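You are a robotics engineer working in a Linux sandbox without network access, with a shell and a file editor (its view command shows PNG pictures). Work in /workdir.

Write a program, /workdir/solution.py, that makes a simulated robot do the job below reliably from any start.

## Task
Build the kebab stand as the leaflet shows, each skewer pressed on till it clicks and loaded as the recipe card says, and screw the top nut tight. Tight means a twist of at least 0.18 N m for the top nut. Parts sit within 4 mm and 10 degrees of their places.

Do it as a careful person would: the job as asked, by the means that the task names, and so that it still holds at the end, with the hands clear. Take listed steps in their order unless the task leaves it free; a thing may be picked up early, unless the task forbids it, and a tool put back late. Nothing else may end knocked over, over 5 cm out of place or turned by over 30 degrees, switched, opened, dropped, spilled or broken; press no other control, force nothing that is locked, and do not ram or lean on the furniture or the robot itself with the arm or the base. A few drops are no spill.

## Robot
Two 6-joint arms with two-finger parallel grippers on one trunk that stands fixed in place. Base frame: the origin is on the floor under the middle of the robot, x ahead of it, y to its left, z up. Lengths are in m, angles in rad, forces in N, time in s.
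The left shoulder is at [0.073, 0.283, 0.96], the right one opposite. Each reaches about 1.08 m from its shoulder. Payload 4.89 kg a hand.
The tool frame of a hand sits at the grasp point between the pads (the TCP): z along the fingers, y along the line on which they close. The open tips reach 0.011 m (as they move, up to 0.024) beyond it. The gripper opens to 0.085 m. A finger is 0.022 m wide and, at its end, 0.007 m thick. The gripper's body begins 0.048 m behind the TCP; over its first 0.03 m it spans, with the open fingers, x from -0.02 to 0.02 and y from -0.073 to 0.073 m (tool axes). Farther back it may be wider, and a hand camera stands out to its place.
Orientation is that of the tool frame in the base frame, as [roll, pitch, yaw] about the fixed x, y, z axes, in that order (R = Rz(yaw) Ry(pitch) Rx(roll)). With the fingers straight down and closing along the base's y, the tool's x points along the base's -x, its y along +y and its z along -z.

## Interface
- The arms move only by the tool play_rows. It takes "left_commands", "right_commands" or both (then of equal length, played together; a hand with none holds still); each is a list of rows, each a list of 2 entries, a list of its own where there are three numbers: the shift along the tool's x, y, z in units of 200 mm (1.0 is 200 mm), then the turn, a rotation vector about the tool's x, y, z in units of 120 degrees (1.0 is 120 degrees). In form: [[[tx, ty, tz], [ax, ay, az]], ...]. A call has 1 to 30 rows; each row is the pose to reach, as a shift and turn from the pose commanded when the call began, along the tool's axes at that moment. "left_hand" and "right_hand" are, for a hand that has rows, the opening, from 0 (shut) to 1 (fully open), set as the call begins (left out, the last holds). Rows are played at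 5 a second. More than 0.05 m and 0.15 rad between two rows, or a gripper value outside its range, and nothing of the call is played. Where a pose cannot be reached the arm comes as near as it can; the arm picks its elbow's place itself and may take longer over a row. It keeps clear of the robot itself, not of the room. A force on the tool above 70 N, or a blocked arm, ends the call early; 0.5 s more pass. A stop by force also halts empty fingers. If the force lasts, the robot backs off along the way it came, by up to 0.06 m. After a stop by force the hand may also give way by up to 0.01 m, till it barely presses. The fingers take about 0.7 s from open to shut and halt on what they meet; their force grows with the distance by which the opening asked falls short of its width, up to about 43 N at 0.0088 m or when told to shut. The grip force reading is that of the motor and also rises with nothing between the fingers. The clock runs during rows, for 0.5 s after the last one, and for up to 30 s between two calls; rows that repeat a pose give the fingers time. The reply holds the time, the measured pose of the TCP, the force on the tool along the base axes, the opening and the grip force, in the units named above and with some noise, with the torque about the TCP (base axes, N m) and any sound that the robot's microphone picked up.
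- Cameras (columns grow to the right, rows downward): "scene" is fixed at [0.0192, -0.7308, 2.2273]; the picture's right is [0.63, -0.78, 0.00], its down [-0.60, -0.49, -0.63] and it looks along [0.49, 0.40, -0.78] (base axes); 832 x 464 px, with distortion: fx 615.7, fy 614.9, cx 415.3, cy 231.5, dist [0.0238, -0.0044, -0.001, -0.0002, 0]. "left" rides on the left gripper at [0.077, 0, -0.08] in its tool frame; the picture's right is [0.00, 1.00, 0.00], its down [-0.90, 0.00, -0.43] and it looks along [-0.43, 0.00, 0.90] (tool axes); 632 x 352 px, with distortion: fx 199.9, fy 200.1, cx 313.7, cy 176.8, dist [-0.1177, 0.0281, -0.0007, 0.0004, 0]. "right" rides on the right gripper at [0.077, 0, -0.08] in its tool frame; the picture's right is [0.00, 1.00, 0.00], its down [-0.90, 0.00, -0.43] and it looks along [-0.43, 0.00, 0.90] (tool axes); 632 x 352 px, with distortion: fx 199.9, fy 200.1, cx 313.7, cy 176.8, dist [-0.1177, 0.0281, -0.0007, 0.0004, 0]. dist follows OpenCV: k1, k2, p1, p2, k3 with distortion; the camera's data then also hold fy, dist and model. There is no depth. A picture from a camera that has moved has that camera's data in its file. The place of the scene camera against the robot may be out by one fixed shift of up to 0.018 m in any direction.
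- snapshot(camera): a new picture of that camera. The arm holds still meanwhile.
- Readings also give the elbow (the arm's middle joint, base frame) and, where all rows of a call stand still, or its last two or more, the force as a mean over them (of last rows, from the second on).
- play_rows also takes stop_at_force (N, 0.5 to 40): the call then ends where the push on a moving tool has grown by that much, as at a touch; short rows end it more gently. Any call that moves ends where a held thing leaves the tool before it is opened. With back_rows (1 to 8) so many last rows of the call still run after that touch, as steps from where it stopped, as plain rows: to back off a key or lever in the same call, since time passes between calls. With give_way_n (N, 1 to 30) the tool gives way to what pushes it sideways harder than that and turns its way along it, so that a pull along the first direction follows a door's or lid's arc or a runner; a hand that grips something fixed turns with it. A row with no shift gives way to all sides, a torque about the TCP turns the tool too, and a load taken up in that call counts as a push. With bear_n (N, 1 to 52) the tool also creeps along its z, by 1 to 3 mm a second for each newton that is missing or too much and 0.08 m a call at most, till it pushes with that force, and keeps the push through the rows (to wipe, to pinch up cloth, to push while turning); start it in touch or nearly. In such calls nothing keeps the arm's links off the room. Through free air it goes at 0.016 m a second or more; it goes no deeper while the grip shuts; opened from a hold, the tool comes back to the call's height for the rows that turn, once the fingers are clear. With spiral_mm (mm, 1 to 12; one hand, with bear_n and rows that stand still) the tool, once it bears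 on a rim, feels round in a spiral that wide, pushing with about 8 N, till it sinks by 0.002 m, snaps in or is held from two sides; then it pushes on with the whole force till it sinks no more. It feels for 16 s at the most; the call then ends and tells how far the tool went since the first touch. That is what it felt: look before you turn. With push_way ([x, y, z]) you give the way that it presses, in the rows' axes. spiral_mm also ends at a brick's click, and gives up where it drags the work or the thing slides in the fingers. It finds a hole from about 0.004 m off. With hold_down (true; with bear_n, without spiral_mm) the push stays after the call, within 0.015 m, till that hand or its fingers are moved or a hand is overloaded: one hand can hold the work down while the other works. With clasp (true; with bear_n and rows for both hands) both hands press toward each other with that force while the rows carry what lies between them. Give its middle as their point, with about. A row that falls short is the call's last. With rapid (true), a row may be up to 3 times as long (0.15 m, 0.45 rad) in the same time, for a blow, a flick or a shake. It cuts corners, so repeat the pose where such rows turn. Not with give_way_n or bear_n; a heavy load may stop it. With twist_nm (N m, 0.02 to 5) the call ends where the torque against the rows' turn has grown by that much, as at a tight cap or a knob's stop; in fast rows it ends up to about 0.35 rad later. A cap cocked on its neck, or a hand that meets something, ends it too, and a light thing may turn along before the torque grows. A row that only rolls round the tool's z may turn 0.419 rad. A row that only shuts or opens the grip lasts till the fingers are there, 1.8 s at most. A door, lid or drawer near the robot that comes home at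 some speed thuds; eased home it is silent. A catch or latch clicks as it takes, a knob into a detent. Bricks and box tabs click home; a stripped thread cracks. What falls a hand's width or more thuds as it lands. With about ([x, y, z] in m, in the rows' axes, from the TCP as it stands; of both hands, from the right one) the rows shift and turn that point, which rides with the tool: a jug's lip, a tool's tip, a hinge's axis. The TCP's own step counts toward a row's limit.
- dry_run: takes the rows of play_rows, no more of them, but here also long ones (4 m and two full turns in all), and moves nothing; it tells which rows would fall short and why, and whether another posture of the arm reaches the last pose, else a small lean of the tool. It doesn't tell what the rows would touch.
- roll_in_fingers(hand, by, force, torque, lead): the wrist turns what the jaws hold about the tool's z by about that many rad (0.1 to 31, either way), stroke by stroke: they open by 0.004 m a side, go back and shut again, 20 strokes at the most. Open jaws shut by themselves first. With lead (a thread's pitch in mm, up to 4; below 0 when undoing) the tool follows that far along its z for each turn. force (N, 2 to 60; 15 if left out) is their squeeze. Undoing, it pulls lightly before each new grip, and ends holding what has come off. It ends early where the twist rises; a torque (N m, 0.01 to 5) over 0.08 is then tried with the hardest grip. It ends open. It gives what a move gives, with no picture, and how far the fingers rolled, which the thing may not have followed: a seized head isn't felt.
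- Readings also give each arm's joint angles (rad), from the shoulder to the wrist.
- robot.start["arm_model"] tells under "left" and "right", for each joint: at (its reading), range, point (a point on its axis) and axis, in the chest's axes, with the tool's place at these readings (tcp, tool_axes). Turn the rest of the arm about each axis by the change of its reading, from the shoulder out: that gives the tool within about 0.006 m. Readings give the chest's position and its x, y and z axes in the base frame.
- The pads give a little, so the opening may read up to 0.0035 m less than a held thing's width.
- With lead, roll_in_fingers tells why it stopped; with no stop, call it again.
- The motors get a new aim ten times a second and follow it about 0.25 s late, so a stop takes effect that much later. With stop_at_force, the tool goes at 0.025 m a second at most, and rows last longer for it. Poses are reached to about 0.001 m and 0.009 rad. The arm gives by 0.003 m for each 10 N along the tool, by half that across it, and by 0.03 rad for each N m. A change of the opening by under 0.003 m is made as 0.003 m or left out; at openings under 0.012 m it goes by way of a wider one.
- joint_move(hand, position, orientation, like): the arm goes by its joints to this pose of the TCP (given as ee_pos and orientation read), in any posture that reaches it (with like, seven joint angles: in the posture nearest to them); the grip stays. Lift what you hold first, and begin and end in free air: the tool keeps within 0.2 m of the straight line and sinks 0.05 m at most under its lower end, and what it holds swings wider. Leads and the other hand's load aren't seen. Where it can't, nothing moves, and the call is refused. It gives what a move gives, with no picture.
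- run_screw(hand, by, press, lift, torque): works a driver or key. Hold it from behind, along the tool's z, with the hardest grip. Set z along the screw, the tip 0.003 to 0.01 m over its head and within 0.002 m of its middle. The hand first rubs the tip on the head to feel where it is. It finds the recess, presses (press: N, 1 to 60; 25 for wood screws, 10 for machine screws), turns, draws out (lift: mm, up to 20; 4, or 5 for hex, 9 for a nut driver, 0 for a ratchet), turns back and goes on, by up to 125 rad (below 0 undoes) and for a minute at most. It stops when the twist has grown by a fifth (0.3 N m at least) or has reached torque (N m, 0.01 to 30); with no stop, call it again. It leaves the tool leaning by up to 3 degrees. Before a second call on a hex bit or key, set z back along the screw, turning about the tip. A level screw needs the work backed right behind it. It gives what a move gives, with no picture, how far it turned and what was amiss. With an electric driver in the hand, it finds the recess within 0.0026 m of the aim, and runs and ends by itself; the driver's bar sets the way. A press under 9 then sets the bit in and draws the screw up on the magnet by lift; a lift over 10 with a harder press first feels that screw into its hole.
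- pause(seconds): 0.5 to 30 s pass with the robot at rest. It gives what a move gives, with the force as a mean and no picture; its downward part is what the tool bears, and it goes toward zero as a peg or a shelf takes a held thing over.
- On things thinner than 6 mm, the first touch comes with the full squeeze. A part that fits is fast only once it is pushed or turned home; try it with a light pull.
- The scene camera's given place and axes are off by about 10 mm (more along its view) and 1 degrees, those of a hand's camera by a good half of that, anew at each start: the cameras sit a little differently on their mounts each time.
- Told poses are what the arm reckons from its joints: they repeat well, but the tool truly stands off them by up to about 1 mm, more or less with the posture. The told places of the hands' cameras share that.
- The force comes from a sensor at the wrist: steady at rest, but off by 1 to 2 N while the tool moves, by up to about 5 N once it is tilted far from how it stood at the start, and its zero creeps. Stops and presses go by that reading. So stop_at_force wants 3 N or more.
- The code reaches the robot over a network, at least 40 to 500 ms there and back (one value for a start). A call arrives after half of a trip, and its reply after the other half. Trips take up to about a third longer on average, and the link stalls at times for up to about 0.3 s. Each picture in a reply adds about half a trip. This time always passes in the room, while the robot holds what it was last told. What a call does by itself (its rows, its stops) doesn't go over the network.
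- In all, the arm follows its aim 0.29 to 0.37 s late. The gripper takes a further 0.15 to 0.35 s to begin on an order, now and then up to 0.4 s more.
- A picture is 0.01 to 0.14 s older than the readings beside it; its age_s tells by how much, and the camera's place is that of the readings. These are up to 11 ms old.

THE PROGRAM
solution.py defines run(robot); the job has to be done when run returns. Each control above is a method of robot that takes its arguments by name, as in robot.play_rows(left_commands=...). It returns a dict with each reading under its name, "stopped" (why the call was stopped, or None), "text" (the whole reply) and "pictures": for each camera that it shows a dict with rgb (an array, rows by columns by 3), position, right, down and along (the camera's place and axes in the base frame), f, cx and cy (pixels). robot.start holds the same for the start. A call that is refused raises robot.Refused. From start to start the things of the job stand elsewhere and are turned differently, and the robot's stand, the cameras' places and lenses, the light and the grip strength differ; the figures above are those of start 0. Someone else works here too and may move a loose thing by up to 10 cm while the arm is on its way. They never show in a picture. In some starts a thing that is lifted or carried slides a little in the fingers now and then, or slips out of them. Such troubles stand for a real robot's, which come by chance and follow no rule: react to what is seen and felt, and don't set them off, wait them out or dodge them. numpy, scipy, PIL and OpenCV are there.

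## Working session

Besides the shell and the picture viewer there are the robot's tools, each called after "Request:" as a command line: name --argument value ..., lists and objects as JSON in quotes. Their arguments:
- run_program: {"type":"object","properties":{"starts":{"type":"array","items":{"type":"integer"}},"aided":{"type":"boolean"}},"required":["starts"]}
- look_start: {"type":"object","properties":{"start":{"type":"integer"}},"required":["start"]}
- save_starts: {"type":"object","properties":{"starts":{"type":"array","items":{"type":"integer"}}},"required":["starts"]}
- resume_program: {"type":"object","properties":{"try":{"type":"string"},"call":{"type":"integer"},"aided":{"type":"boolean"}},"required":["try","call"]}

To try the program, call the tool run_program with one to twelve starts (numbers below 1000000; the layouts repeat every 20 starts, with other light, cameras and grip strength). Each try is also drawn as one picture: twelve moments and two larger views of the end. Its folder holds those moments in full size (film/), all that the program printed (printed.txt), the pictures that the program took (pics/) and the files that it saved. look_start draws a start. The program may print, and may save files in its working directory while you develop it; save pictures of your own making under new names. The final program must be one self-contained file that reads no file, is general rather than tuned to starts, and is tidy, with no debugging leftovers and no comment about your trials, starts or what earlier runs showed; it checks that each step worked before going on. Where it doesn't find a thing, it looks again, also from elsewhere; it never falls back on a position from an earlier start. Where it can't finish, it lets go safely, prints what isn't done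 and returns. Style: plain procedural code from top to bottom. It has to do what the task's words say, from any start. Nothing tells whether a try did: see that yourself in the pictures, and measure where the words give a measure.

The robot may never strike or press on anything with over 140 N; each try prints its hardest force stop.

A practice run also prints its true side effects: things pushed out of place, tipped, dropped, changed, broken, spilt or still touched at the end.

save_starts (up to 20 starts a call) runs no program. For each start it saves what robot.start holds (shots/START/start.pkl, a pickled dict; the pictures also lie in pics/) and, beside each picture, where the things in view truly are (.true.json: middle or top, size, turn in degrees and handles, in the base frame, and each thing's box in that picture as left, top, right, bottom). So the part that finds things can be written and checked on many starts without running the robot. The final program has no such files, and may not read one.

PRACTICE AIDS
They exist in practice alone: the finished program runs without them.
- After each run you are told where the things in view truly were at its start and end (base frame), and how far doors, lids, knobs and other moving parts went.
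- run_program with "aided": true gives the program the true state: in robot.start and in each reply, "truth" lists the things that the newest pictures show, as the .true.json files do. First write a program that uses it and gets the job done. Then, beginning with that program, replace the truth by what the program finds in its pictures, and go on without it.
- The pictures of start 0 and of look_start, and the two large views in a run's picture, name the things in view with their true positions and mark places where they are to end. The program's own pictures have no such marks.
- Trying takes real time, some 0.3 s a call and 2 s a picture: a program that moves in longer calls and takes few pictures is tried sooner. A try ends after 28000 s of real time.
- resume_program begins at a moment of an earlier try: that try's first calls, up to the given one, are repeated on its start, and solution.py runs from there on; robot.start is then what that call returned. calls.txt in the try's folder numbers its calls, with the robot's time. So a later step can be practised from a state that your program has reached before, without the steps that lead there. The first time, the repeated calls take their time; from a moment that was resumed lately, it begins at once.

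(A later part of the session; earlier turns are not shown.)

```bash
cd /workdir && cat src/d_fallen.py dev/tail.py dev/x8.py
```

```text
# ---------------------------------------------------------------- finding things that have fallen

END_RADII = {"skewer": (0.011, 0.001), "nut": (0.012, 0.017)}       # at the underside and the top, where they differ
DRUM = dict(WALL, skewer=(0.011, 0.0, FOOT_HEIGHT), nut=(0.017, 0.016, 0.028))      # the part that is looked for


def unit(vectors):
    return vectors / np.maximum(np.linalg.norm(vectors, axis=-1, keepdims=True), 1e-9)


def axis_frame(position, axis):
    """A frame with this axis for its z; it leans the way of its yaw."""
    result = frame(position, np.arctan2(axis[1], axis[0]))
    result[:3, :3] = result[:3, :3] @ Rotation.from_rotvec([0, np.arccos(unit(axis)[2]), 0]).as_matrix()
    return result


def floor_gap(kind, bases, axes):
    """How far things at these places and with these axes are above what lies under them."""
    downhill = unit(axes * axes[..., 2:] - UP)
    radii = END_RADII.get(kind, (SIZE[kind][0] - 0.001,) * 2)
    lowest = [bases + height * axes + radius * downhill for height, radius in zip((0, SIZE[kind][1]), radii)]
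    return np.minimum(*[points[..., 2] - floor_under(points) for points in lowest])


def apart(points, things, distance):
    return np.all([np.linalg.norm(points[..., :2] - thing.pose[:2, 3], axis=-1) > distance for thing in things], 0)


def weighed(views, weights):
    """Copies of these views whose pictures are one or more weighted sums of red, green and blue."""
    images = [cv2.GaussianBlur(view.rgb @ np.float32(weights).T, (0, 0), 0.7) for view in views]
    return [SimpleNamespace(**vars(view), image=image) for view, image in zip(views, images)]


def mean_over(views, cue, points, *arguments):
    """The mean of a cue at these points over the views that show them; near views count more."""
    total, weights = 0, 8
    for view in views:
        sight = points - camera(view)[0]
        distance = np.linalg.norm(sight, axis=-1)
        weight = sample(view.mask, project(view, points)) * (distance < 0.6) / np.maximum(distance, 0.25) ** 2
        if weight.any():
            total, weights = total + weight * cue(view, sight, points, *arguments), weights + weight
    return total / weights


def bar_cue(view, sight, points, ways, inner, outer):
    """How much these points look like the middle of a bar between these half widths that runs one of these ways."""
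    cue, pixels = 0, project(view, points)
    for way in ways:
        aside = np.cross(way, unit(sight))
        step = (project(view, points + outer * unit(aside)) - pixels) / outer
        left, *middle, right = (sample(view.image, pixels + offset * step) for offset in (-outer, -inner, inner, outer))
        ridge = (abs(sum(middle) - left - right) - 1.2 * abs(left - right)).max(-1) - 0.01
        cue = np.maximum(cue, np.log1p(ridge.clip(0) / 0.05) / 3 * np.minimum(2 * np.linalg.norm(aside, axis=-1), 1))
    return cue


def drum_cue(view, sight, bases, axes, kind):
    """How well the outlines of things at these places and with these axes stand out, and the holes in them."""
    radius, low, high = DRUM[kind]
    first, turns = unit(np.cross(sight, [0.6, 0.8, 0])), heading(np.arange(24) * np.pi / 12)
    outward = turns[:, :1] * first + turns[:, 1:2] * unit(np.cross(sight, first))
    along = np.sum(outward * axes, -1, keepdims=True)
    across = unit(outward - along * axes)
    rim = bases + np.where(along > 0, high, low) * axes + radius * across
    inner, outer = ([sample(view.image, project(view, rim + side * step * outward)) for step in (0.001, 0.003)]
                    for side in (-1, 1))
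    contrast = np.arcsinh(np.subtract(inner, outer) / 0.05) / 2
    if kind == "skewer":
        return abs(contrast).max(-1).mean((0, -1))[:, None]
    facing = -np.sum(unit(sight) * axes, -1)
    hole = bases + (facing > 0)[..., None] * SIZE[kind][1] * axes
    middle, around = (sample(view.rgb, project(view, hole + size * across[:, ::4])).max(-1) for size in (0.001, 0.008))
    darkness = 1 - middle.mean(1, keepdims=True) / (around.min(1, keepdims=True) + 0.02)
    return contrast.mean((0, -1))[:, None] + 0.6 * darkness.clip(0) * (-facing if kind == "nut" else abs(facing)).clip(0)


def rod_search(area, views, others):
    """Guesses at a skewer in this area, from thin lines that were not there at first, and their judge."""
    now, at_first = (weighed(some, [GREY_ON_BLUE, (0.24, 0.28, 0.28)]) for some in (views, job.first_views))

    def novelty(cue, points, *arguments):
        change = mean_over(now, cue, points, *arguments) - 0.8 * mean_over(at_first, cue, points, *arguments)
        return change * apart(points, others, 0.005) * on_table(points)

    def judge(bases, axes):
        bases, axes = bases[:, None], axes[:, None]
        rod = novelty(bar_cue, bases + np.linspace(0.021, 0.129, 18)[:, None] * axes, [axes], 0.0005, 0.0055)
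        foot = novelty(bar_cue, bases + np.array([-0.005, 0.003, 0.009, 0.015])[:, None] * axes, [axes], 0.007, 0.016)
        foot = foot @ [-0.15, 0.35, 0.3, 0.35] + novelty(drum_cue, bases, axes, "skewer")[:, 0]
        return np.sqrt(rod.clip(0) + 0.01).mean(1) ** 2 * (0.6 + foot) * (axes[:, 0, 2] > -0.35)

    grid = np.array([ground_grid(0.003, TABLE + height, area) for height in 0.004 + 0.0012 * np.arange(9) ** 2])
    ways, strips = [*heading(np.arange(4) * np.pi / 4), UP], np.array_split(grid, grid.shape[2] // 30, 2)
    shown = np.concatenate([novelty(bar_cue, strip, ways, 0.0005, 0.0055) for strip in strips], 2)
    peaks = shown == ndimage.maximum_filter(shown, (1, 3, 3))
    seeds = grid[peaks][np.argsort(-shown[peaks])[:2000]]
    first, second = np.nonzero(abs(cdist(seeds[:170], seeds[:170]) - 0.06) < 0.04)
    axes = unit(seeds[second] - seeds[first])
    bases = seeds[first] - np.random.uniform(0.015, 0.06, (len(first), 1)) * axes
    feet = np.insert(seeds[:, :2], 2, floor_under(seeds), 1)
    return np.concatenate([bases, feet]), np.concatenate([axes, np.tile(UP, (len(feet), 1))]), judge


def lump_search(kind, area, views, others):
    """Guesses at a piece of food, the cup or the nut in this area, from where its colour shows, and their judge."""
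    maps, views = colour_maps(views, 0.76, area), weighed(views, INSIDE[kind])

    def judge(bases, axes):
        square = np.cos(2 * np.arccos(axes[:, 2].clip(-1, 1))) ** 40
        shown = mean_over(views, drum_cue, bases[:, None], axes[:, None], kind)[:, 0]
        return shown * (1 + 0.2 * square) * apart(bases, others, 0.025)

    found = candidates(kind, maps, 4, on_table(maps["grid"]) & apart(maps["grid"], others, 0.025))
    places = [place for score, place, _ in found if score >= 0.3 * found[0][0]]
    axes = unit(np.random.normal(size=(2500, 4, 3)) * [(1, 1, 1), (1, 1, 1), (1, 1, 0), (0, 0, 1)]).reshape(-1, 3)
    bases = np.random.permutation(np.resize(np.insert(places, 2, TABLE, 1), axes.shape))
    bases += np.random.uniform(-0.015, 0.015, axes.shape)
    bases -= np.mean(DRUM[kind][1:]) * axes
    return bases - floor_gap(kind, bases, axes)[:, None] * UP, axes, judge


def find_fallen(thing, area, views):
    """The pose of a thing that lies anyhow in this area: guesses at it are improved by trial and error."""
    kind = thing.kind
    alike = ("skewer", "stand") if kind == "skewer" else FOODS
    others = [other for other in job.things if other.kind in alike and other is not thing]
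    bases, axes, judge = rod_search(area, views, others) if kind == "skewer" else lump_search(kind, area, views, others)
    half, child = SIZE[kind][1] / 2, np.arange(30)[:, None, None]
    for spread in 0.003 * 0.85 ** np.arange(16):
        gap = floor_gap(kind, bases, axes)
        scores = judge(bases, axes) / (1 + np.maximum(20 * (gap - 0.002), -100 * (gap + 0.001)).clip(0))
        best = np.argsort(-scores)[:20]
        base, axis = bases[best[0]], axes[best[0]]
        noise = spread * (child > 0) * np.random.normal(size=(len(child), len(best), 7))
        middles = bases[best] + (half + 50 * half * noise[..., 6:]) * axes[best] + noise[..., :3] / 2
        axes = unit(np.where(child < 25, half, -half) * axes[best] + noise[..., 3:6] / 2)
        bases, axes = (middles - half * axes).reshape(-1, 3), axes.reshape(-1, 3)
    job.score = scores.max()
    if scores.max() < (0.14 if kind == "skewer" else 0.3):
        raise Trouble(f"a {kind} is missing")
    if kind not in END_RADII and axis[2] < 0:
        base, axis = base + 2 * half * axis, -axis
    return axis_frame(base, axis)


def seen_standing(thing, views):
    """Whether a thing stands as it should on the table or the board, about where it is thought to; notes where."""
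    kind, place = thing.kind, thing.pose[:2, 3]
    if lean_of(thing.pose) > 0.5 or floor_under(place) == PAN_FLOOR:
        return False
    pose = food_pose(kind, place, views) if kind in FOODS else frame([*place, floor_under(place)])
    pose, share = measure(kind, pose, steep_views(views, pose[:3, 3]), 0.008, TURNS.get(kind, (0.0,)))
    if share > 0.7:
        thing.pose = pose
    return share > 0.7


# ---------------------------------------------------------------- choosing how to stand a fallen thing up

STATIONS = {"skewer": np.arange(0.03, 0.12, 0.01), "nut": (0.017, 0.023)}       # where along it a thing may be held
STEEP_TILTS = np.radians(np.arange(-60, 61, 7.5))


def fallen_grips(hand, thing, station, balls):
    """Hand poses that have this place on a fallen thing's axis between the fingers' ends, and their costs."""
    kind, point, width = thing.kind, apply(thing.pose, station * UP), GRIP[thing.kind][2]
    yaws = YAWS[::2] if abs(thing.pose[2, 2]) > 0.99 else yaw_of(thing.pose) + np.pi * np.arange(-1, 2)
    overlaps = (0.005, 0.009) if kind == "skewer" else (0.009, 0.014)       # how far the fingers reach under that place
    overlaps = np.unique(np.minimum(overlaps, point[2] - floor_under(point) - 0.0015))
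    overlaps, yaws, tilts = np.array(list(itertools.product(overlaps, yaws, STEEP_TILTS))).T
    poses = np.column_stack(np.broadcast_arrays(*point, yaws, tilts))
    poses[:, :3] -= finger_reach(width) * tool_frames(poses)[:, :3, 2] - np.outer(0.011 * abs(np.sin(tilts)), UP)
    poses[:, :3] += overlaps[:, None] / np.cos(tilts)[:, None] * tool_frames(poses)[:, :3, 2]
    way = poses + np.outer([HOVER, HOVER / 2, 0], [0, 0, 1, 0, 0])[:, None]
    costs = 3 * way_down_costs(hand, kind, way, balls, least=-0.002)[-1] + 300 * (0.014 - overlaps) + 3 * station
    sound = (overlaps > 0.004) & (clearance(hand, poses, width + PLAY, balls_of(kind, thing.pose)) > 0.002)
    return poses[sound & (costs < np.inf)], costs[sound & (costs < np.inf)]


def plan_righting(thing):
    """The cheapest way to take a fallen thing and set it on a free spot: upright, or for a start on its side."""
    (radius, height), balls, options = SIZE[thing.kind], obstacles(thing), []
    for hand, station in itertools.product(SIDE, STATIONS.get(thing.kind, [GRIP[thing.kind][0] + 0.006])):
        for pose, cost in zip(*fallen_grips(hand, thing, station, balls)):
            lean = np.arctan2(thing.pose[:3, 2] @ heading(pose[3]), thing.pose[2, 2])
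            for rest in (0, np.pi / 2, -np.pi / 2):
                tilt = pose[4] + wrap(lean - rest)
                if abs(tilt) < 1.1:
                    options.append((cost + pose[4] ** 2 + tilt ** 2 + 6 * abs(rest), hand, pose, tilt, rest))
    best, spots = SimpleNamespace(cost=np.inf), free_spots(thing)[:8]
    options = sorted(options, key=lambda option: option[0])[:60]
    for (cost, hand, pose, tilt, rest), (rank, spot) in itertools.product(options, enumerate(spots)):
        if cost > best.cost:
            break
        bases = np.append(spot.place, spot.seat + radius * abs(np.sin(rest))) - height / 2 * np.sin(rest) * heading(YAWS)
        poses = np.column_stack(np.broadcast_arrays(0, 0, 0, YAWS, tilt))
        poses[:, :3] = bases - (tool_frames(poses) @ np.linalg.inv(tool_frames(pose)) @ thing.pose)[:, :3, 3]
        costs = way_down_costs(hand, thing.kind, poses + np.outer([0.04, 0], [0, 0, 1, 0, 0])[:, None], balls)[-1]
        costs += cost + 0.1 * abs(YAWS - pose[3]) + 0.05 * rank
        if costs.min() < best.cost:
            goal = SimpleNamespace(place=bases[costs.argmin(), :2], seat=bases[0, 2])
            best = SimpleNamespace(cost=costs.min(), hand=hand, grip=pose, yaw=YAWS[costs.argmin()], tilt=tilt, goal=goal)
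    if best.cost == np.inf:
        raise Trouble(f"no hand can get at the fallen {thing.kind}")
    return best


# ======================================================================= DEV ONLY
import pickle as _pk, time as _tm, functools as _ft
np.set_printoptions(suppress=True, precision=4, linewidth=220)
_D = SimpleNamespace(n=0, truth={}, views=0, t0=_tm.time(), last=None, ctx='', lastview=None)
_KIND = {'top': 'nut', 'kebab': 'stand', 'butter': 'cup', 'three-armed': 'holder', 'upright': 'skewer'}
def _kind(t):
    n = t['name'].split()[0]; return _KIND.get(n, n)
class _Proxy:
    def __init__(s, robot): s.robot = robot; s.start = robot.start; s.Refused = robot.Refused
    def __getattr__(s, name):
        def call(**kw):
            import sys; who = sys._getframe(2).f_code.co_name
            _D.n += 1
            r = getattr(s.robot, name)(**kw)
            if name == 'snapshot': _D.last = r
            else:
                h = 'left' if 'left_commands' in kw else 'right'
                ex = {k: (np.round(v, 3) if k != 'push_way' else '') for k, v in kw.items() if not k.endswith('commands')}
                if ex or r['stopped'] or r.get('heard') or who == 'wait' or getattr(_D, 'all', 0):
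                    print('  #%d t%.0f %s' % (_D.n, r['clock'], h[0]), ' '.join('%s=%s' % (k.split('_')[-1 if k.endswith('hand') else 0], v) for k, v in ex.items()), np.array(r[h + '_ee_pos']), 'F', r[h + '_wrist_force'], 'Tz', r[h + '_ft_torque'][2], 'w', r[h + '_gripper_width'], r[h + '_gripper_force'],
                          ('STOP ' + r['stopped'].split(':', 1)[-1][:38]) if r['stopped'] else '', r.get('heard') or '')
            return r
        return call
def _true_base(t):
    k = _kind(t); c = np.array(t['centre']); a = np.radians(t['yaw'])
    if k == 'stand': c -= 0.0295 * heading(a)
    if k == 'holder': c -= 0.013 * heading(a + np.pi / 2); a += np.pi / 2
    return c, a
def _err(kind, pose):
    tr = [t for t in (_D.last or {}).get('truth', []) if _kind(t) == kind]
    if not tr: return 'no truth'
    mid = apply(pose, [0, 0, SIZE[kind][1] / 2]); t = min(tr, key=lambda t: np.linalg.norm(_true_base(t)[0] - mid)); c, a = _true_base(t)
    return 'err %s%s tilt %s' % (((mid - c) * 1000).round(1), ' yaw %.1f' % np.degrees(wrap(yaw_of(pose) - a, 2 * np.pi / 3)) if kind in ('stand', 'holder') else '', t['tilt'])
def _state():
    return {k: v for k, v in vars(job).items() if k not in ('robot', 'reply', 'first_views')}
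_look = look
def look(hand):
    import sys
    pic = job.robot.snapshot(camera=hand)["pictures"][hand]
    view = make_view(hand, pic, job.tool[hand], job.width[hand]); _D.views += 1
    ctx = sys._getframe(1).f_code.co_name
    _pk.dump(dict(n=_D.n, ctx=ctx, hand=hand, pic=dict(pic), tool=job.tool[hand], width=job.width[hand], truth=_D.last.get('truth'), job=_state()), open('v%04d.pk' % _D.n, 'wb'))
    if job.held: print('  #%d held %s in %s:' % (_D.n, job.held.kind, ctx), _err(job.held.kind, held_pose(hand)))
    for t in _D.last.get('truth') or []:
        k = _kind(t); on = np.linalg.norm(_true_base(t)[0][:2] - job.stand.pose[:2, 3]) < 0.1
        if ctx == 'survey' and job.surveys and k != 'stand' and (t['tilt'] > 24 or on and t['foot_top_z'][0] < (0.745 if k == 'skewer' else 0.76) or not on and t['foot_top_z'][0] > 0.752):
            key = (k, tuple(np.round(t['centre'], 2)))
            if key not in _D.truth: _D.truth[key] = 1; print('ODD #%d' % _D.n, k, t['centre'], 'tilt', t['tilt'], 'yaw', t['yaw'], t['foot_top_z'], 'pan' * int(on))
    return view
_measure = measure
def measure(kind, pose, views, *a, **k):
    p, q = _measure(kind, pose, views, *a, **k)
    if len(views) == 1 and _D.ctx != 'take_stock': print('  #%d measure %s q%.2f moved %s %.1f' % (_D.n, kind, q, ((p - pose)[:3, 3] * 1000).round(1), np.degrees(wrap(yaw_of(p) - yaw_of(pose)))), _err(kind, p))
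    return p, q
def _wrap(name, show=lambda *a: ''):
    f = globals()[name]
    def g(*a, **k):
        if name.startswith(('fit_', 'clear_')): _pk.dump(_state(), open('s%04d.pk' % _D.n, 'wb'))
        print('#%d real %.0f %s' % (_D.n, _tm.time() - _D.t0, name.upper()), show(*a)); _D.ctx = name
        r = f(*a, **k); _D.ctx = ''
        if name == 'take_stock': print('   mount', job.mount, '\n   ', ' '.join('%s%s%s' % (t.kind[:3], t.pose[:2, 3].round(3), '/' * int(lean_of(t.pose) > 0.1)) for t in job.things if not t.placed or t is job.stand))
        return r
    globals()[name] = g
for _n in ('survey', 'take_stock', 'clear_behind_stand', 'screw_tight', 'back_off'): _wrap(_n)
for _n in ('fit_food', 'fit_on_post', 'fit_skewer', 'fit_nut'): _wrap(_n, lambda *a: a)
_wrap('take', lambda t, p: '%s %s %s tilt %.0f yaw %.0f -> %.0f %s rel %.3f cost %.1f' % (t.kind, t.pose[:3, 3].round(3), p.hand, np.degrees(p.tilt), np.degrees(p.grip[3]), np.degrees(p.yaw), 'stand' if p.goal.on_stand else p.goal.place, p.release, p.cost))
_run = run
_out = open('log.txt', 'w'); _print = print
def print(*a):
    _print(*(a + ('#%d' % _D.n,) * str(a[0]).startswith('Trouble')), file=_out, flush=True)
    if str(a[0]).startswith(('END', 'CRASH', 'Not done')): _print('#%d' % _D.n, *[str(x)[:110] for x in a])
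def run(robot):
    import traceback
    try: _run(_Proxy(robot))
    except Exception as e: print('CRASH', repr(e)); print(' ' + traceback.format_exc())
    try: verdict = _verdict(robot)
    except Exception as e: verdict = repr(e)
    print('END real %.0f' % (_tm.time() - _D.t0), verdict)
def _verdict(robot):
    tr = robot.snapshot(camera='scene').get('truth')
    if not tr: return ''
    for t in (_D.last or {}).get('truth', []):
        if not any(u['name'] == t['name'] and np.linalg.norm(np.subtract(u['centre'], t['centre'])) < 0.01 for u in tr): tr.append(t)
    c, a = _true_base([t for t in tr if _kind(t) == 'stand'][0]); want = [('holder', [*c[:2], 0.869]), ('cup', [*c[:2], 0.889])]
    for peg, col in enumerate(job.recipe):
        z = 0.768
        for k in col: want.append((k, [*(c + 0.052 * heading(a + PEG_ANGLES[peg]))[:2], z + SIZE[k][1] / 2])); z += SIZE[k][1]
    bad = []
    for k, p in want:
        d = min([np.linalg.norm(_true_base(t)[0] - p) for t in tr if _kind(t) == k and t['tilt'] < 8] + [1])
        if d > 0.0035: bad.append('%s%.3f' % (k[:3], p[2]))
    return 'ALL IN PLACE' if not bad else 'MISSING ' + ' '.join(bad)
def _restore(robot, path):
    d = _pk.load(open(path, 'rb')); vars(job).update(d.get('job', d)); job.robot = robot; job.clicked = False; note(robot.start)
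_find = find_fallen
def find_fallen(thing, area, views):
    t0 = _tm.time()
    try: p = _find(thing, area, views)
    except Trouble: print('  #%d FIND %s failed score %.2f' % (_D.n, thing.kind, job.score)); raise
    print('  #%d FIND %s views %d score %.2f mid %s lean %.0f az %.0f' % (_D.n, thing.kind, len(views), job.score, apply(p, [0, 0, SIZE[thing.kind][1] / 2]).round(3), np.degrees(lean_of(p)), np.degrees(np.arctan2(p[1, 2], p[0, 2]))), _err(thing.kind, p), '%.0fs' % (_tm.time() - t0))
    return p
_pr = plan_righting
def plan_righting(thing):
    t0 = _tm.time(); p = _pr(thing)
    print('  #%d RIGHTING %s %s yaw %.0f tilt %.0f -> yaw %.0f tilt %.0f at %s seat %.3f cost %.1f %.0fs' % (_D.n, p.hand, p.grip[:3].round(3), *np.degrees([p.grip[3], p.grip[4], p.yaw, p.tilt]), p.goal.place.round(3), p.goal.seat, p.cost, _tm.time() - t0))
    return p
_wrap('recover')
_rng = np.random.default_rng()
def _tomato(hand, place):
    tr = job.robot.snapshot(camera=hand).get('truth') or []
    tr = [t for t in tr if _kind(t) == 'tomato' and np.linalg.norm(np.subtract(t['centre'][:2], place[:2])) < 0.02]
    return tr[0] if tr else None
def _op(hand, mm, rows=1, **kw):
    send(hand, np.array([job.tool[hand]] * rows), **({hand + '_hand': mm / 85} if mm else {}), **kw); r = job.reply
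    return '%.1f/%.1f%s' % (r[hand + '_gripper_width'] * 1e3, r[hand + '_gripper_force'], '!' * bool(r['stopped']))
def _run(robot):
    prepare(robot); travel('right', PARKED['right']); persist(survey)
    def go(aim, n=6): return '!' * bool(send(hand, tool_frames(job.pose[hand] + np.outer(eased(n), aim - job.pose[hand]))))
    for n, thing in enumerate(loose('tomato')):
        if lean_of(thing.pose) > 0.1: continue
        opts = [(c.min() + 2 * abs(t), h, p[c.argmin()]) for h in SIDE for t in TILTS[:8] for p, c in [pick_options(h, thing, t, obstacles(thing))]]
        cost, hand, planned = min(opts, key=lambda o: o[0])
        if cost > 5: continue
        try:
            travel(hand, planned + [0, 0, HOVER, 0, 0]); set_opening(hand, 0.054); place = thing.pose[:3, 3].copy(); t = _tomato(hand, place)
            for k, mm in enumerate(np.repeat([39.1, 38.8, 38.5, 38.2], [3, 6, 8, 8])):
                if not t or t['tilt'] > 10: break
                place[:2] = t['centre'][:2]
                aim = grip_poses('tomato', [place], [planned[3] + _rng.uniform(-0.2, 0.2)], planned[4])[0, 0]; go(aim)
                s = _op(hand, mm) + ' ' + _op(hand, 0, 3); c = ''
                if k < 12 and '!' not in s:
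                    c = go(aim + [0, 0, 0.03, 0, 0], 3) + go(aim + [-0.05, 0, 0.09, 0, 0], 4) + go(aim + [0, 0, 0.03, 0, 0], 4); u = _tomato(hand, place)
                    c += ' F%.1f ' % job.reply[hand + '_gripper_force'] + ('dz %.0f tilt %d' % (1e3 * (u['centre'][2] - t['centre'][2] - 0.03), u['tilt']) if u else 'GONE'); go(aim + [0, 0, 0.001, 0, 0], 4)
                print('TRIAL', n, hand[0], mm, s, c); _op(hand, 54)
                if k < 12 or k % 3 == 0: t = _tomato(hand, place)
                if '!' in s: break
            back_off()
        except Trouble as e: print('Trouble', e); back_off()
def _verdict(robot): return ''
```

```bash
cd /workdir && cat dev/k3.py; python3 dev/k3.py 051; for d in runs/051_*; do echo $d; grep TRIAL $d/log.txt | grep -v "dz -\?[0-2] " | grep "dz\|GONE" | cut -c1-90; done
```

```text
import re,glob,collections,sys,numpy as np
for f in sorted(glob.glob('/workdir/runs/%s_*/log.txt'%sys.argv[1])):
    G=collections.defaultdict(list); odd=[]
    for l in open(f):
        if l.startswith('TRIAL'):
            p=l.split(); F=[float(x) for x in re.findall(r'(?:/|F)([\d.]+)',l)]
            m=re.search(r'dz (-?\d+) tilt (\d+)',l)
            if '!' in l or 'GONE' in l or m and (abs(int(m.group(1)))>1 or int(m.group(2))>3): odd.append(l[6:-1])
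            else: G[p[2],p[3]].append(np.mean(F))
        elif l.startswith(('Trouble','CRASH')): odd.append(l[:80])
    print(f.split('/')[3],' '.join('%s%s n%d %.1f<%.1f<%.1f;'%(*k,len(v),min(v),np.mean(v),max(v)) for k,v in sorted(G.items(),reverse=True)))
    for o in odd: print('     ',o)
051_start0 l39.1 n7 0.1<0.5<0.7; l38.8 n16 0.2<0.7<1.4; l38.5 n24 0.0<0.9<1.6; l38.2 n9 0.6<1.3<4.2;
      0 l 39.1 39.1/0.0 39.1/0.1  F0.0 dz -30 tilt 0
      0 l 38.2 38.1/0.0! 38.1/0.1 
      1 l 39.1 39.1/0.0 39.1/0.3  F0.0 dz -30 tilt 0
      1 l 38.2 38.8/0.0! 38.8/0.1 
      2 l 38.8 39.1/0.3 39.1/0.2  F0.1 dz -30 tilt 0
      2 l 38.8 39.1/0.1 39.1/0.1  F0.1 dz -30 tilt 0
051_start1005 r39.1 n2 0.3<0.6<0.8; r38.8 n6 0.4<0.6<0.7; r38.5 n8 0.3<1.1<2.2; r38.2 n2 1.6<3.1<4.7; l39.1 n4 0.4<0.5<0.6; l38.8 n6 0.6<1.1<1.7; l38.5 n8 0.5<1.1<2.3; l38.2 n1 1.3<1.3<1.3;
      0 l 39.1 39.5/0.1 39.5/0.0  F0.1 dz -30 tilt 0
      0 l 39.1 39.5/0.1 39.5/0.2  F0.1 dz -30 tilt 0
      0 l 38.2 38.5/0.1! 38.5/0.1 
      2 r 39.1 39.3/0.0 39.3/0.0  F0.0 dz -30 tilt 0
      2 r 38.2 38.5/0.0! 38.5/0.0 
051_start1017 l39.1 n5 0.4<0.8<1.2; l38.8 n12 0.3<0.9<1.2; l38.5 n16 0.5<1.0<1.5; l38.2 n3 1.1<2.1<3.5;
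      1 l 39.1 39.6/0.0 39.6/0.1  F0.0 dz -30 tilt 0
      1 l 38.2 38.4/0.1! 38.4/0.2 
      2 l 38.2 38.4/0.1! 38.4/0.0 
051_start1022 r39.1 n4 0.2<0.7<1.3; r38.8 n12 0.5<0.8<1.4; r38.5 n9 0.6<1.1<1.9; r38.2 n2 0.9<1.5<2.0; l39.1 n3 0.9<1.1<1.2; l38.8 n5 0.5<0.9<1.3; l38.5 n8 0.2<0.9<1.6; l38.2 n3 0.8<1.2<1.5;
      0 r 39.1 39.8/0.0 39.8/0.0  F0.0 dz -30 tilt 0
      0 r 38.2 38.6/0.1! 38.6/0.1 
      1 l 38.8 39.4/0.2 39.4/0.1  F0.1 dz -30 tilt 0
      1 l 38.2 38.2/0.0! 38.2/0.0 
      2 r 39.1 39.8/0.2 39.8/0.2  F0.1 dz -30 tilt 0
      2 r 38.5 39.4/0.0! 39.4/0.0 
051_start1027 r39.1 n2 0.5<0.9<1.2; r38.8 n5 0.2<0.7<1.3; r38.5 n8 0.1<1.3<3.8; r38.2 n4 0.7<1.3<1.8; l39.1 n5 0.3<0.5<0.6; l38.8 n12 0.3<0.7<0.9; l38.5 n13 0.5<1.1<1.7; l38.2 n1 2.0<2.0<2.0;
      0 r 39.1 39.6/0.0 39.6/0.0  F0.0 dz -30 tilt 0
      0 r 38.8 39.3/0.2 39.3/0.2  F0.1 dz -30 tilt 0
      0 r 38.2 42.0/0.0! 38.7/1.6 
      1 l 39.1 39.6/0.0 39.6/0.0  F0.0 dz -30 tilt 0
      1 l 38.2 40.8/1.4! 38.4/0.1 
      2 l 38.5 38.7/0.1! 38.7/0.0 
051_start1041 l39.1 n5 0.2<0.3<0.5; l38.8 n18 0.2<0.7<1.0; l38.5 n24 0.5<1.0<1.7; l38.2 n5 0.3<1.7<4.0;
      0 l 39.1 39.5/0.0 39.5/0.1  F0.0 dz -30 tilt 0
      0 l 38.2 38.4/0.0! 38.4/0.1 
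      1 l 39.1 39.5/0.1 39.5/0.0  F0.0 dz -30 tilt 0
      1 l 38.2 38.8/0.0! 38.8/0.1 
      2 l 39.1 39.5/0.1 39.5/0.0  F0.0 dz -30 tilt 0
      2 l 39.1 39.5/0.1 39.5/0.0  F0.0 dz -30 tilt 0
      2 l 38.2 38.8/0.0! 38.8/0.0 
051_start14 r39.1 n2 0.2<0.4<0.5; r38.8 n6 0.4<0.6<1.3; r38.5 n8 0.2<0.8<1.2; r38.2 n1 1.6<1.6<1.6; l39.1 n4 0.4<0.5<0.7; l38.8 n12 0.2<0.7<1.3; l38.5 n16 0.2<0.8<1.5; l38.2 n9 0.6<1.2<1.8;
      0 l 39.1 39.2/0.0 39.2/0.1  F0.0 dz -30 tilt 0
      0 l 38.2 42.0/0.3! 38.0/0.1 
      1 l 39.1 39.6/0.0 39.6/0.1  F0.0 dz -30 tilt 0
      2 r 39.1 39.2/0.1 39.2/0.0  F0.2 dz -30 tilt 0
      2 r 38.2 38.4/0.1! 38.4/0.0 
051_start6 r39.1 n3 0.3<0.4<0.5; r38.8 n6 0.4<0.7<0.9; r38.5 n8 0.3<1.0<1.6; r38.2 n5 0.8<1.1<1.3; l39.1 n5 0.2<0.5<0.6; l38.8 n12 0.3<0.7<1.4; l38.5 n16 0.1<0.9<1.6; l38.2 n1 1.6<1.6<1.6;
      0 l 38.2 34.7/17.2 38.9/0.1! 
      1 r 38.2 38.9/0.2! 38.1/0.0 
      2 l 39.1 39.5/0.0 39.5/0.1  F0.0 dz -30 tilt 0
      2 l 38.2 38.4/0.1! 38.4/0.1 
runs/051_start0
TRIAL 0 l 39.1 39.1/0.0 39.1/0.1  F0.0 dz -30 tilt 0
TRIAL 1 l 39.1 39.1/0.0 39.1/0.3  F0.0 dz -30 tilt 0
TRIAL 2 l 38.8 39.1/0.3 39.1/0.2  F0.1 dz -30 tilt 0
TRIAL 2 l 38.8 39.1/0.1 39.1/0.1  F0.1 dz -30 tilt 0
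runs/051_start1005
TRIAL 0 l 39.1 39.5/0.1 39.5/0.0  F0.1 dz -30 tilt 0
TRIAL 0 l 39.1 39.5/0.1 39.5/0.2  F0.1 dz -30 tilt 0
TRIAL 2 r 39.1 39.3/0.0 39.3/0.0  F0.0 dz -30 tilt 0
runs/051_start1017
TRIAL 1 l 39.1 39.6/0.0 39.6/0.1  F0.0 dz -30 tilt 0
runs/051_start1022
TRIAL 0 r 39.1 39.8/0.0 39.8/0.0  F0.0 dz -30 tilt 0
TRIAL 1 l 38.8 39.4/0.2 39.4/0.1  F0.1 dz -30 tilt 0
TRIAL 2 r 39.1 39.8/0.2 39.8/0.2  F0.1 dz -30 tilt 0
runs/051_start1027
TRIAL 0 r 39.1 39.6/0.0 39.6/0.0  F0.0 dz -30 tilt 0
TRIAL 0 r 38.8 39.3/0.2 39.3/0.2  F0.1 dz -30 tilt 0
TRIAL 1 l 39.1 39.6/0.0 39.6/0.0  F0.0 dz -30 tilt 0
runs/051_start1041
TRIAL 0 l 39.1 39.5/0.0 39.5/0.1  F0.0 dz -30 tilt 0
TRIAL 1 l 39.1 39.5/0.1 39.5/0.0  F0.0 dz -30 tilt 0
TRIAL 2 l 39.1 39.5/0.1 39.5/0.0  F0.0 dz -30 tilt 0
TRIAL 2 l 39.1 39.5/0.1 39.5/0.0  F0.0 dz -30 tilt 0
runs/051_start14
TRIAL 0 l 39.1 39.2/0.0 39.2/0.1  F0.0 dz -30 tilt 0
TRIAL 1 l 39.1 39.6/0.0 39.6/0.1  F0.0 dz -30 tilt 0
TRIAL 2 r 39.1 39.2/0.1 39.2/0.0  F0.2 dz -30 tilt 0
runs/051_start6
TRIAL 2 l 39.1 39.5/0.0 39.5/0.1  F0.0 dz -30 tilt 0
```

```bash
cd /workdir && ls runs | tail -30; du -sh runs; df -h . | tail -1; ls runs/014*/; grep -n -i "slip\|left the" runs/014*/printed.txt runs/014*/log.txt 2>/dev/null | head
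```

```text
040_start1047
040_start1048
040_start1049
040_start1050
040_start1051
041_start1005
041_start1008
041_start1017
041_start1044
041_start1045
041_start1050
041_start14
041_start9
042_start1045
043_start1045
044_start1045
045_start1045
046_start1045
047_start1045
048_start1045
049_start1045
050_start1045
051_start0
051_start1005
051_start1017
051_start1022
051_start1027
051_start1041
051_start14
051_start6
8.8G	runs
/dev/vda        252G   11G   71G  13% /
runs/014_start0/:
calls.txt
film.png
log.txt
printed.txt
s0045.pk
s0064.pk
s0105.pk
s0150.pk
s0178.pk
s0207.pk
s0253.pk
s0272.pk
s0293.pk
s0312.pk
s0334.pk
s0386.pk
s0406.pk
s0447.pk
s0487.pk
s0543.pk
s0563.pk
s0585.pk
s0638.pk
s0658.pk
s0694.pk
s0716.pk
s0737.pk
s0766.pk
s0808.pk
s0851.pk
s0892.pk
s0935.pk
solution.py
v0005.pk
v0007.pk
v0009.pk
v0011.pk
v0013.pk
v0015.pk
v0017.pk
v0019.pk
v0021.pk
v0023.pk
v0025.pk
v0030.pk
v0032.pk
v0034.pk
v0036.pk
v0038.pk
v0040.pk
v0042.pk
v0045.pk
v0050.pk
v0054.pk
v0056.pk
v0060.pk
v0069.pk
v0073.pk
v0075.pk
v0080.pk
v0098.pk
v0105.pk
v0108.pk
v0113.pk
v0115.pk
v0117.pk
v0119.pk
v0121.pk
v0123.pk
v0125.pk
v0127.pk
v0129.pk
v0131.pk
v0133.pk
v0138.pk
v0140.pk
v0142.pk
v0144.pk
v0146.pk
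v0148.pk
v0150.pk
v0155.pk
v0159.pk
v0161.pk
v0165.pk
v0173.pk
v0178.pk
v0183.pk
v0187.pk
v0189.pk
v0191.pk
v0201.pk
v0207.pk
v0212.pk
v0218.pk
v0220.pk
v0222.pk
v0224.pk
v0226.pk
v0228.pk
v0230.pk
v0232.pk
v0234.pk
v0236.pk
v0238.pk
v0243.pk
v0245.pk
v0247.pk
v0249.pk
v0251.pk
v0253.pk
v0256.pk
v0260.pk
v0262.pk
v0265.pk
v0272.pk
v0278.pk
v0282.pk
v0284.pk
v0287.pk
v0293.pk
v0296.pk
v0300.pk
v0302.pk
v0305.pk
v0312.pk
v0317.pk
v0321.pk
v0323.pk
v0326.pk
v0334.pk
v0337.pk
v0341.pk
v0343.pk
v0349.pk
v0351.pk
v0353.pk
v0355.pk
v0357.pk
v0359.pk
v0361.pk
v0366.pk
v0368.pk
v0370.pk
v0372.pk
v0374.pk
v0376.pk
v0378.pk
v0380.pk
v0382.pk
v0384.pk
v0386.pk
v0389.pk
v0393.pk
v0395.pk
v0398.pk
v0406.pk
v0411.pk
v0416.pk
v0418.pk
v0421.pk
v0430.pk
v0434.pk
v0436.pk
v0439.pk
v0447.pk
v0452.pk
v0456.pk
v0458.pk
v0461.pk
v0470.pk
v0474.pk
v0476.pk
v0479.pk
v0487.pk
v0493.pk
v0498.pk
v0500.pk
v0506.pk
v0508.pk
v0510.pk
v0512.pk
v0514.pk
v0516.pk
v0518.pk
v0523.pk
v0525.pk
v0527.pk
v0529.pk
v0531.pk
v0533.pk
v0535.pk
v0537.pk
v0539.pk
v0541.pk
v0543.pk
v0546.pk
v0550.pk
v0552.pk
v0555.pk
v0563.pk
v0568.pk
v0572.pk
v0574.pk
v0577.pk
v0585.pk
v0590.pk
v0594.pk
v0596.pk
v0603.pk
v0605.pk
v0607.pk
v0609.pk
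v0611.pk
v0613.pk
v0618.pk
v0620.pk
v0622.pk
v0624.pk
v0626.pk
v0628.pk
v0630.pk
v0632.pk
v0634.pk
v0636.pk
v0638.pk
v0641.pk
v0645.pk
v0647.pk
v0650.pk
v0658.pk
v0663.pk
v0667.pk
v0669.pk
v0671.pk
v0679.pk
v0683.pk
v0685.pk
v0688.pk
v0694.pk
v0699.pk
v0704.pk
v0706.pk
v0709.pk
v0716.pk
v0721.pk
v0725.pk
v0727.pk
v0730.pk
v0737.pk
v0741.pk
v0745.pk
v0747.pk
v0750.pk
v0766.pk
v0771.pk
v0773.pk
v0775.pk
v0777.pk
v0779.pk
v0781.pk
v0783.pk
v0785.pk
v0787.pk
v0789.pk
v0791.pk
v0796.pk
v0798.pk
v0800.pk
v0802.pk
v0804.pk
v0806.pk
v0808.pk
v0814.pk
v0816.pk
v0818.pk
v0820.pk
v0822.pk
v0824.pk
v0826.pk
v0831.pk
v0833.pk
v0835.pk
v0837.pk
v0839.pk
v0841.pk
v0843.pk
v0845.pk
v0847.pk
v0849.pk
v0851.pk
v0857.pk
v0859.pk
v0861.pk
v0863.pk
v0865.pk
v0867.pk
v0869.pk
v0871.pk
v0873.pk
v0875.pk
v0877.pk
v0882.pk
v0884.pk
v0886.pk
v0888.pk
v0890.pk
v0892.pk
v0898.pk
v0900.pk
v0902.pk
v0904.pk
v0906.pk
v0908.pk
v0910.pk
v0915.pk
v0917.pk
v0919.pk
v0921.pk
v0923.pk
v0925.pk
v0927.pk
v0929.pk
v0931.pk
v0933.pk
v0935.pk

runs/014_start10/:
calls.txt
film.png
log.txt
printed.txt
s0045.pk
s0075.pk
s0104.pk
s0134.pk
s0155.pk
s0175.pk
s0227.pk
s0247.pk
s0269.pk
s0291.pk
s0338.pk
s0388.pk
s0438.pk
s0486.pk
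solution.py
v0005.pk
v0007.pk
v0009.pk
v0011.pk
v0013.pk
v0015.pk
v0017.pk
v0019.pk
v0021.pk
v0023.pk
v0025.pk
v0030.pk
v0032.pk
v0034.pk
v0036.pk
v0038.pk
v0040.pk
v0042.pk
v0045.pk
v0049.pk
v0053.pk
v0055.pk
v0060.pk
v0070.pk
v0075.pk
v0080.pk
v0084.pk
v0086.pk
v0090.pk
v0098.pk
v0104.pk
v0110.pk
v0114.pk
v0116.pk
v0118.pk
v0128.pk
v0134.pk
v0138.pk
v0142.pk
v0144.pk
v0147.pk
v0155.pk
v0158.pk
v0162.pk
v0164.pk
v0167.pk
v0175.pk
v0179.pk
v0184.pk
v0190.pk
v0192.pk
v0194.pk
v0196.pk
v0198.pk
v0200.pk
v0202.pk
v0207.pk
v0209.pk
v0211.pk
v0213.pk
v0215.pk
v0217.pk
v0219.pk
v0221.pk
v0223.pk
v0225.pk
v0227.pk
v0232.pk
v0236.pk
v0238.pk
v0241.pk
v0247.pk
v0252.pk
v0256.pk
v0258.pk
v0261.pk
v0269.pk
v0273.pk
v0278.pk
v0280.pk
v0283.pk
v0291.pk
v0295.pk
v0303.pk
v0305.pk
v0307.pk
v0309.pk
v0311.pk
v0313.pk
v0318.pk
v0320.pk
v0322.pk
v0324.pk
v0326.pk
v0328.pk
v0330.pk
v0332.pk
v0334.pk
v0336.pk
v0338.pk
v0343.pk
v0351.pk
v0353.pk
v0355.pk
v0357.pk
v0359.pk
v0361.pk
v0363.pk
v0368.pk
v0370.pk
v0372.pk
v0374.pk
v0376.pk
v0378.pk
v0380.pk
v0382.pk
v0384.pk
v0386.pk
v0388.pk
v0393.pk
v0401.pk
v0403.pk
v0405.pk
v0407.pk
v0409.pk
v0411.pk
v0413.pk
v0418.pk
v0420.pk
v0422.pk
v0424.pk
v0426.pk
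v0428.pk
v0430.pk
v0432.pk
v0434.pk
v0436.pk
v0438.pk
v0443.pk
v0451.pk
v0453.pk
v0455.pk
v0457.pk
v0459.pk
v0461.pk
v0466.pk
v0468.pk
v0470.pk
v0472.pk
v0474.pk
v0476.pk
v0478.pk
v0480.pk
v0482.pk
v0484.pk
v0486.pk
v0491.pk

runs/014_start15/:
calls.txt
film.png
log.txt
printed.txt
s0045.pk
s0087.pk
s0175.pk
s0202.pk
s0242.pk
s0285.pk
s0328.pk
s0369.pk
solution.py
v0005.pk
v0007.pk
v0009.pk
v0011.pk
v0013.pk
v0015.pk
v0017.pk
v0019.pk
v0021.pk
v0023.pk
v0025.pk
v0030.pk
v0032.pk
v0034.pk
v0036.pk
v0038.pk
v0040.pk
v0042.pk
v0045.pk
v0049.pk
v0054.pk
v0056.pk
v0061.pk
v0081.pk
v0087.pk
v0092.pk
v0096.pk
v0098.pk
v0101.pk
v0138.pk
v0140.pk
v0142.pk
v0144.pk
v0146.pk
v0148.pk
v0150.pk
v0152.pk
v0154.pk
v0156.pk
v0158.pk
v0163.pk
v0165.pk
v0167.pk
v0169.pk
v0171.pk
v0173.pk
v0175.pk
v0180.pk
v0184.pk
v0186.pk
v0188.pk
v0196.pk
v0202.pk
v0207.pk
v0209.pk
v0211.pk
v0213.pk
v0215.pk
v0217.pk
v0219.pk
v0221.pk
v0223.pk
v0225.pk
v0227.pk
v0232.pk
v0234.pk
v0236.pk
v0238.pk
v0240.pk
v0242.pk
v0248.pk
v0250.pk
v0252.pk
v0254.pk
v0256.pk
v0258.pk
v0260.pk
v0265.pk
v0267.pk
v0269.pk
v0271.pk
v0273.pk
v0275.pk
v0277.pk
v0279.pk
v0281.pk
v0283.pk
v0285.pk
v0291.pk
v0293.pk
v0295.pk
v0297.pk
v0299.pk
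v0301.pk
v0303.pk
v0305.pk
v0307.pk
v0309.pk
v0311.pk
v0316.pk
v0318.pk
v0320.pk
v0322.pk
v0324.pk
v0326.pk
v0328.pk
v0334.pk
v0336.pk
v0338.pk
v0340.pk
v0342.pk
v0344.pk
v0349.pk
v0351.pk
v0353.pk
v0355.pk
v0357.pk
v0359.pk
v0361.pk
v0363.pk
v0365.pk
v0367.pk
v0369.pk

runs/014_start4/:
calls.txt
film.png
log.txt
printed.txt
s0045.pk
s0076.pk
s0108.pk
s0139.pk
s0193.pk
s0245.pk
s0299.pk
s0322.pk
s0343.pk
s0365.pk
s0387.pk
s0409.pk
s0432.pk
s0452.pk
s0475.pk
s0497.pk
s0519.pk
s0542.pk
s0564.pk
s0620.pk
s0644.pk
s0666.pk
solution.py
v0005.pk
v0007.pk
v0009.pk
v0011.pk
v0013.pk
v0015.pk
v0017.pk
v0019.pk
v0021.pk
v0023.pk
v0025.pk
v0030.pk
v0032.pk
v0034.pk
v0036.pk
v0038.pk
v0040.pk
v0042.pk
v0045.pk
v0049.pk
v0054.pk
v0056.pk
v0060.pk
v0070.pk
v0076.pk
v0081.pk
v0085.pk
v0087.pk
v0092.pk
v0102.pk
v0108.pk
v0114.pk
v0118.pk
v0120.pk
v0123.pk
v0132.pk
v0139.pk
v0145.pk
v0149.pk
v0156.pk
v0158.pk
v0160.pk
v0162.pk
v0164.pk
v0166.pk
v0168.pk
v0173.pk
v0175.pk
v0177.pk
v0179.pk
v0181.pk
v0183.pk
v0185.pk
v0187.pk
v0189.pk
v0191.pk
v0193.pk
v0199.pk
v0203.pk
v0210.pk
v0212.pk
v0214.pk
v0216.pk
v0218.pk
v0220.pk
v0225.pk
v0227.pk
v0229.pk
v0231.pk
v0233.pk
v0235.pk
v0237.pk
v0239.pk
v0241.pk
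v0243.pk
v0245.pk
v0251.pk
v0255.pk
v0262.pk
v0264.pk
v0266.pk
v0268.pk
v0270.pk
v0272.pk
v0274.pk
v0279.pk
v0281.pk
v0283.pk
v0285.pk
v0287.pk
v0289.pk
v0291.pk
v0293.pk
v0295.pk
v0297.pk
v0299.pk
v0305.pk
v0309.pk
v0311.pk
v0314.pk
v0322.pk
v0327.pk
v0331.pk
v0333.pk
v0336.pk
v0343.pk
v0347.pk
v0351.pk
v0353.pk
v0357.pk
v0365.pk
v0370.pk
v0374.pk
v0376.pk
v0379.pk
v0387.pk
v0392.pk
v0396.pk
v0398.pk
v0401.pk
v0409.pk
v0414.pk
v0419.pk
v0421.pk
v0424.pk
v0432.pk
v0437.pk
v0441.pk
v0443.pk
v0446.pk
v0452.pk
v0458.pk
v0462.pk
v0464.pk
v0467.pk
v0475.pk
v0480.pk
v0484.pk
v0486.pk
v0489.pk
v0497.pk
v0502.pk
v0506.pk
v0508.pk
v0511.pk
v0519.pk
v0525.pk
v0529.pk
v0531.pk
v0534.pk
v0542.pk
v0547.pk
v0551.pk
v0553.pk
v0556.pk
v0564.pk
v0570.pk
v0574.pk
v0576.pk
v0583.pk
v0585.pk
v0587.pk
v0589.pk
v0591.pk
v0593.pk
v0595.pk
v0597.pk
v0599.pk
v0601.pk
v0603.pk
v0608.pk
v0610.pk
v0612.pk
v0614.pk
v0616.pk
v0618.pk
v0620.pk
v0626.pk
v0630.pk
v0632.pk
v0636.pk
v0644.pk
v0648.pk
v0652.pk
v0654.pk
v0657.pk
v0666.pk
v0670.pk
v0675.pk
v0677.pk
v0680.pk
v0740.pk
runs/014_start0/printed.txt:3:#344 Trouble: the courgette slipped out of the left hand.
runs/014_start0/printed.txt:4:#501 Trouble: the tomato slipped out of the left hand.
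runs/014_start0/printed.txt:5:#597 Trouble: the tomato slipped out of the left hand.
runs/014_start10/printed.txt:1:#185 Trouble: the courgette slipped out of the left hand.
runs/014_start10/printed.txt:2:#298 Trouble: the thing slipped out of the left hand.
runs/014_start4/printed.txt:1:#150 Trouble: the corn slipped out of the left hand.
runs/014_start4/printed.txt:2:#204 Trouble: the corn slipped out of the left hand.
runs/014_start4/printed.txt:3:#256 Trouble: the corn slipped out of the left hand.
runs/014_start4/printed.txt:4:#577 Trouble: the holder slipped out of the right hand.
runs/014_start0/log.txt:165:  #344 t791 l  [ 0.8085 -0.0807  0.9043] F [-1.2, 0.7, 2.1] Tz 0.0 w 0.0381 0.1 STOP  the held thing left the tool; the com thud
```

```bash
cd /workdir && grep -n -B14 "Trouble: the tomato" runs/014_start0/log.txt | cut -c1-150
```

```text
234-  #479 measure stand q0.91 moved [-0.3  0.2  0. ] -0.9 err [ 0.8 -0.3 -0. ] yaw -0.9 tilt 0
235-  #483 t1118 r stop=4 [ 0.6797 -0.3077  0.8961] F [0.2, 0.0, 0.0] Tz -0.01 w 0.0394 5.6  
236-  #484 t1121 r stop=4 [ 0.6799 -0.3079  0.8416] F [0.3, 0.0, -0.3] Tz 0.0 w 0.0394 5.4  
237-  #485 t1123 r hand=0.647 [ 0.6799 -0.3079  0.8416] F [0.2, 0.2, -0.1] Tz 0.01 w 0.0551 0.1  
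238-  #487 measure stand q0.89 moved [ 0.1 -0.2  0. ] -0.0 err [ 0.9 -0.5 -0. ] yaw -1.0 tilt 0
239-#487 real 1140 FIT_ON ('tomato', 1)
240-#487 real 1140 TAKE tomato [1.013 0.242 0.748] left tilt -20 yaw 130 -> 120 stand rel 0.810 cost 2.1
241-  #492 t1144 l hand=0.635 [1.0088 0.2459 0.8331] F [-1.9, 0.8, 1.9] Tz 0.04 w 0.0551 0.1  
242-  #493 measure tomato q0.96 moved [ 0.8 -0.3  0. ] 0.0 err [ 0.8 -0.7  0. ] tilt 0
243-  #495 t1150 l stop=4 [1.0112 0.2453 0.7784] F [-2.0, 0.9, 2.2] Tz 0.02 w 0.0551 0.0  
244-  #497 t1153 l hand=0.435 [1.0106 0.2451 0.7774] F [-2.1, 1.0, 2.4] Tz 0.03 w 0.0384 3.2  
245-  #498 measure tomato q0.85 moved [-0.4  0.3  0. ] 0.0 err [ 0.4 -0.4  0. ] tilt 0
246-  #500 held tomato in take: err [ 0.1 -0.6  0.4] tilt 0
247-  #501 t1160 l  [ 0.8249 -0.0937  0.8996] F [-1.6, 0.9, 2.2] Tz 0.01 w 0.0371 0.0 STOP  the held thing left the tool; the com thud
248:Trouble: the tomato slipped out of the left hand.
--
280-  #577 measure stand q1.00 moved [-0.4  0.1  0. ] -0.1 err [ 0.6 -0.4  0. ] yaw -0.4 tilt 0
281-  #581 t1351 r stop=4 [ 0.754  -0.3617  0.8982] F [1.1, 0.1, -0.8] Tz 0.12 w 0.0476 10.3  
282-  #582 t1354 r stop=4 [ 0.7546 -0.3615  0.8424] F [1.8, 0.3, -0.6] Tz 0.17 w 0.0473 8.7  
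283-  #583 t1356 r hand=0.729 [ 0.7546 -0.3615  0.8425] F [1.8, 0.0, -0.2] Tz 0.17 w 0.0615 0.1  
284-  #585 measure stand q0.92 moved [ 0.1 -0.2  0. ] 0.0 err [ 0.7 -0.6  0. ] yaw -0.4 tilt 0
285-#585 real 1370 FIT_ON ('tomato', 0)
286-#585 real 1370 TAKE tomato [0.993 0.124 0.748] left tilt -20 yaw -170 -> -190 stand rel 0.842 cost 1.6
287-  #589 t1376 l hand=0.635 [0.9879 0.1226 0.8335] F [-1.3, 1.6, 2.0] Tz -0.08 w 0.0541 0.0  
288-  #590 measure tomato q0.93 moved [ 0.7 -0.5  0. ] 0.0 err [ 1.1 -0.5  0. ] tilt 0
289-  #592 t1382 l stop=4 [0.9891 0.1224 0.7778] F [-1.5, 1.8, 2.1] Tz -0.07 w 0.0541 0.1  
290-  #593 t1384 l hand=0.435 [0.9891 0.1224 0.7782] F [-1.4, 1.7, 2.9] Tz -0.07 w 0.0381 3.6  
291-  #594 measure tomato q0.69 moved [-0.4 -1.5  0. ] 0.0 err [ 0.7 -1.   0. ] tilt 1
292-  #596 held tomato in take: err [ 0.8 -1.2  0.2] tilt 1
293-  #597 t1390 l  [ 0.7208 -0.2152  0.9131] F [-1.3, 1.7, 1.6] Tz -0.06 w 0.0371 0.1 STOP  the held thing left the tool; the com thud
294:Trouble: the tomato slipped out of the left hand.
```

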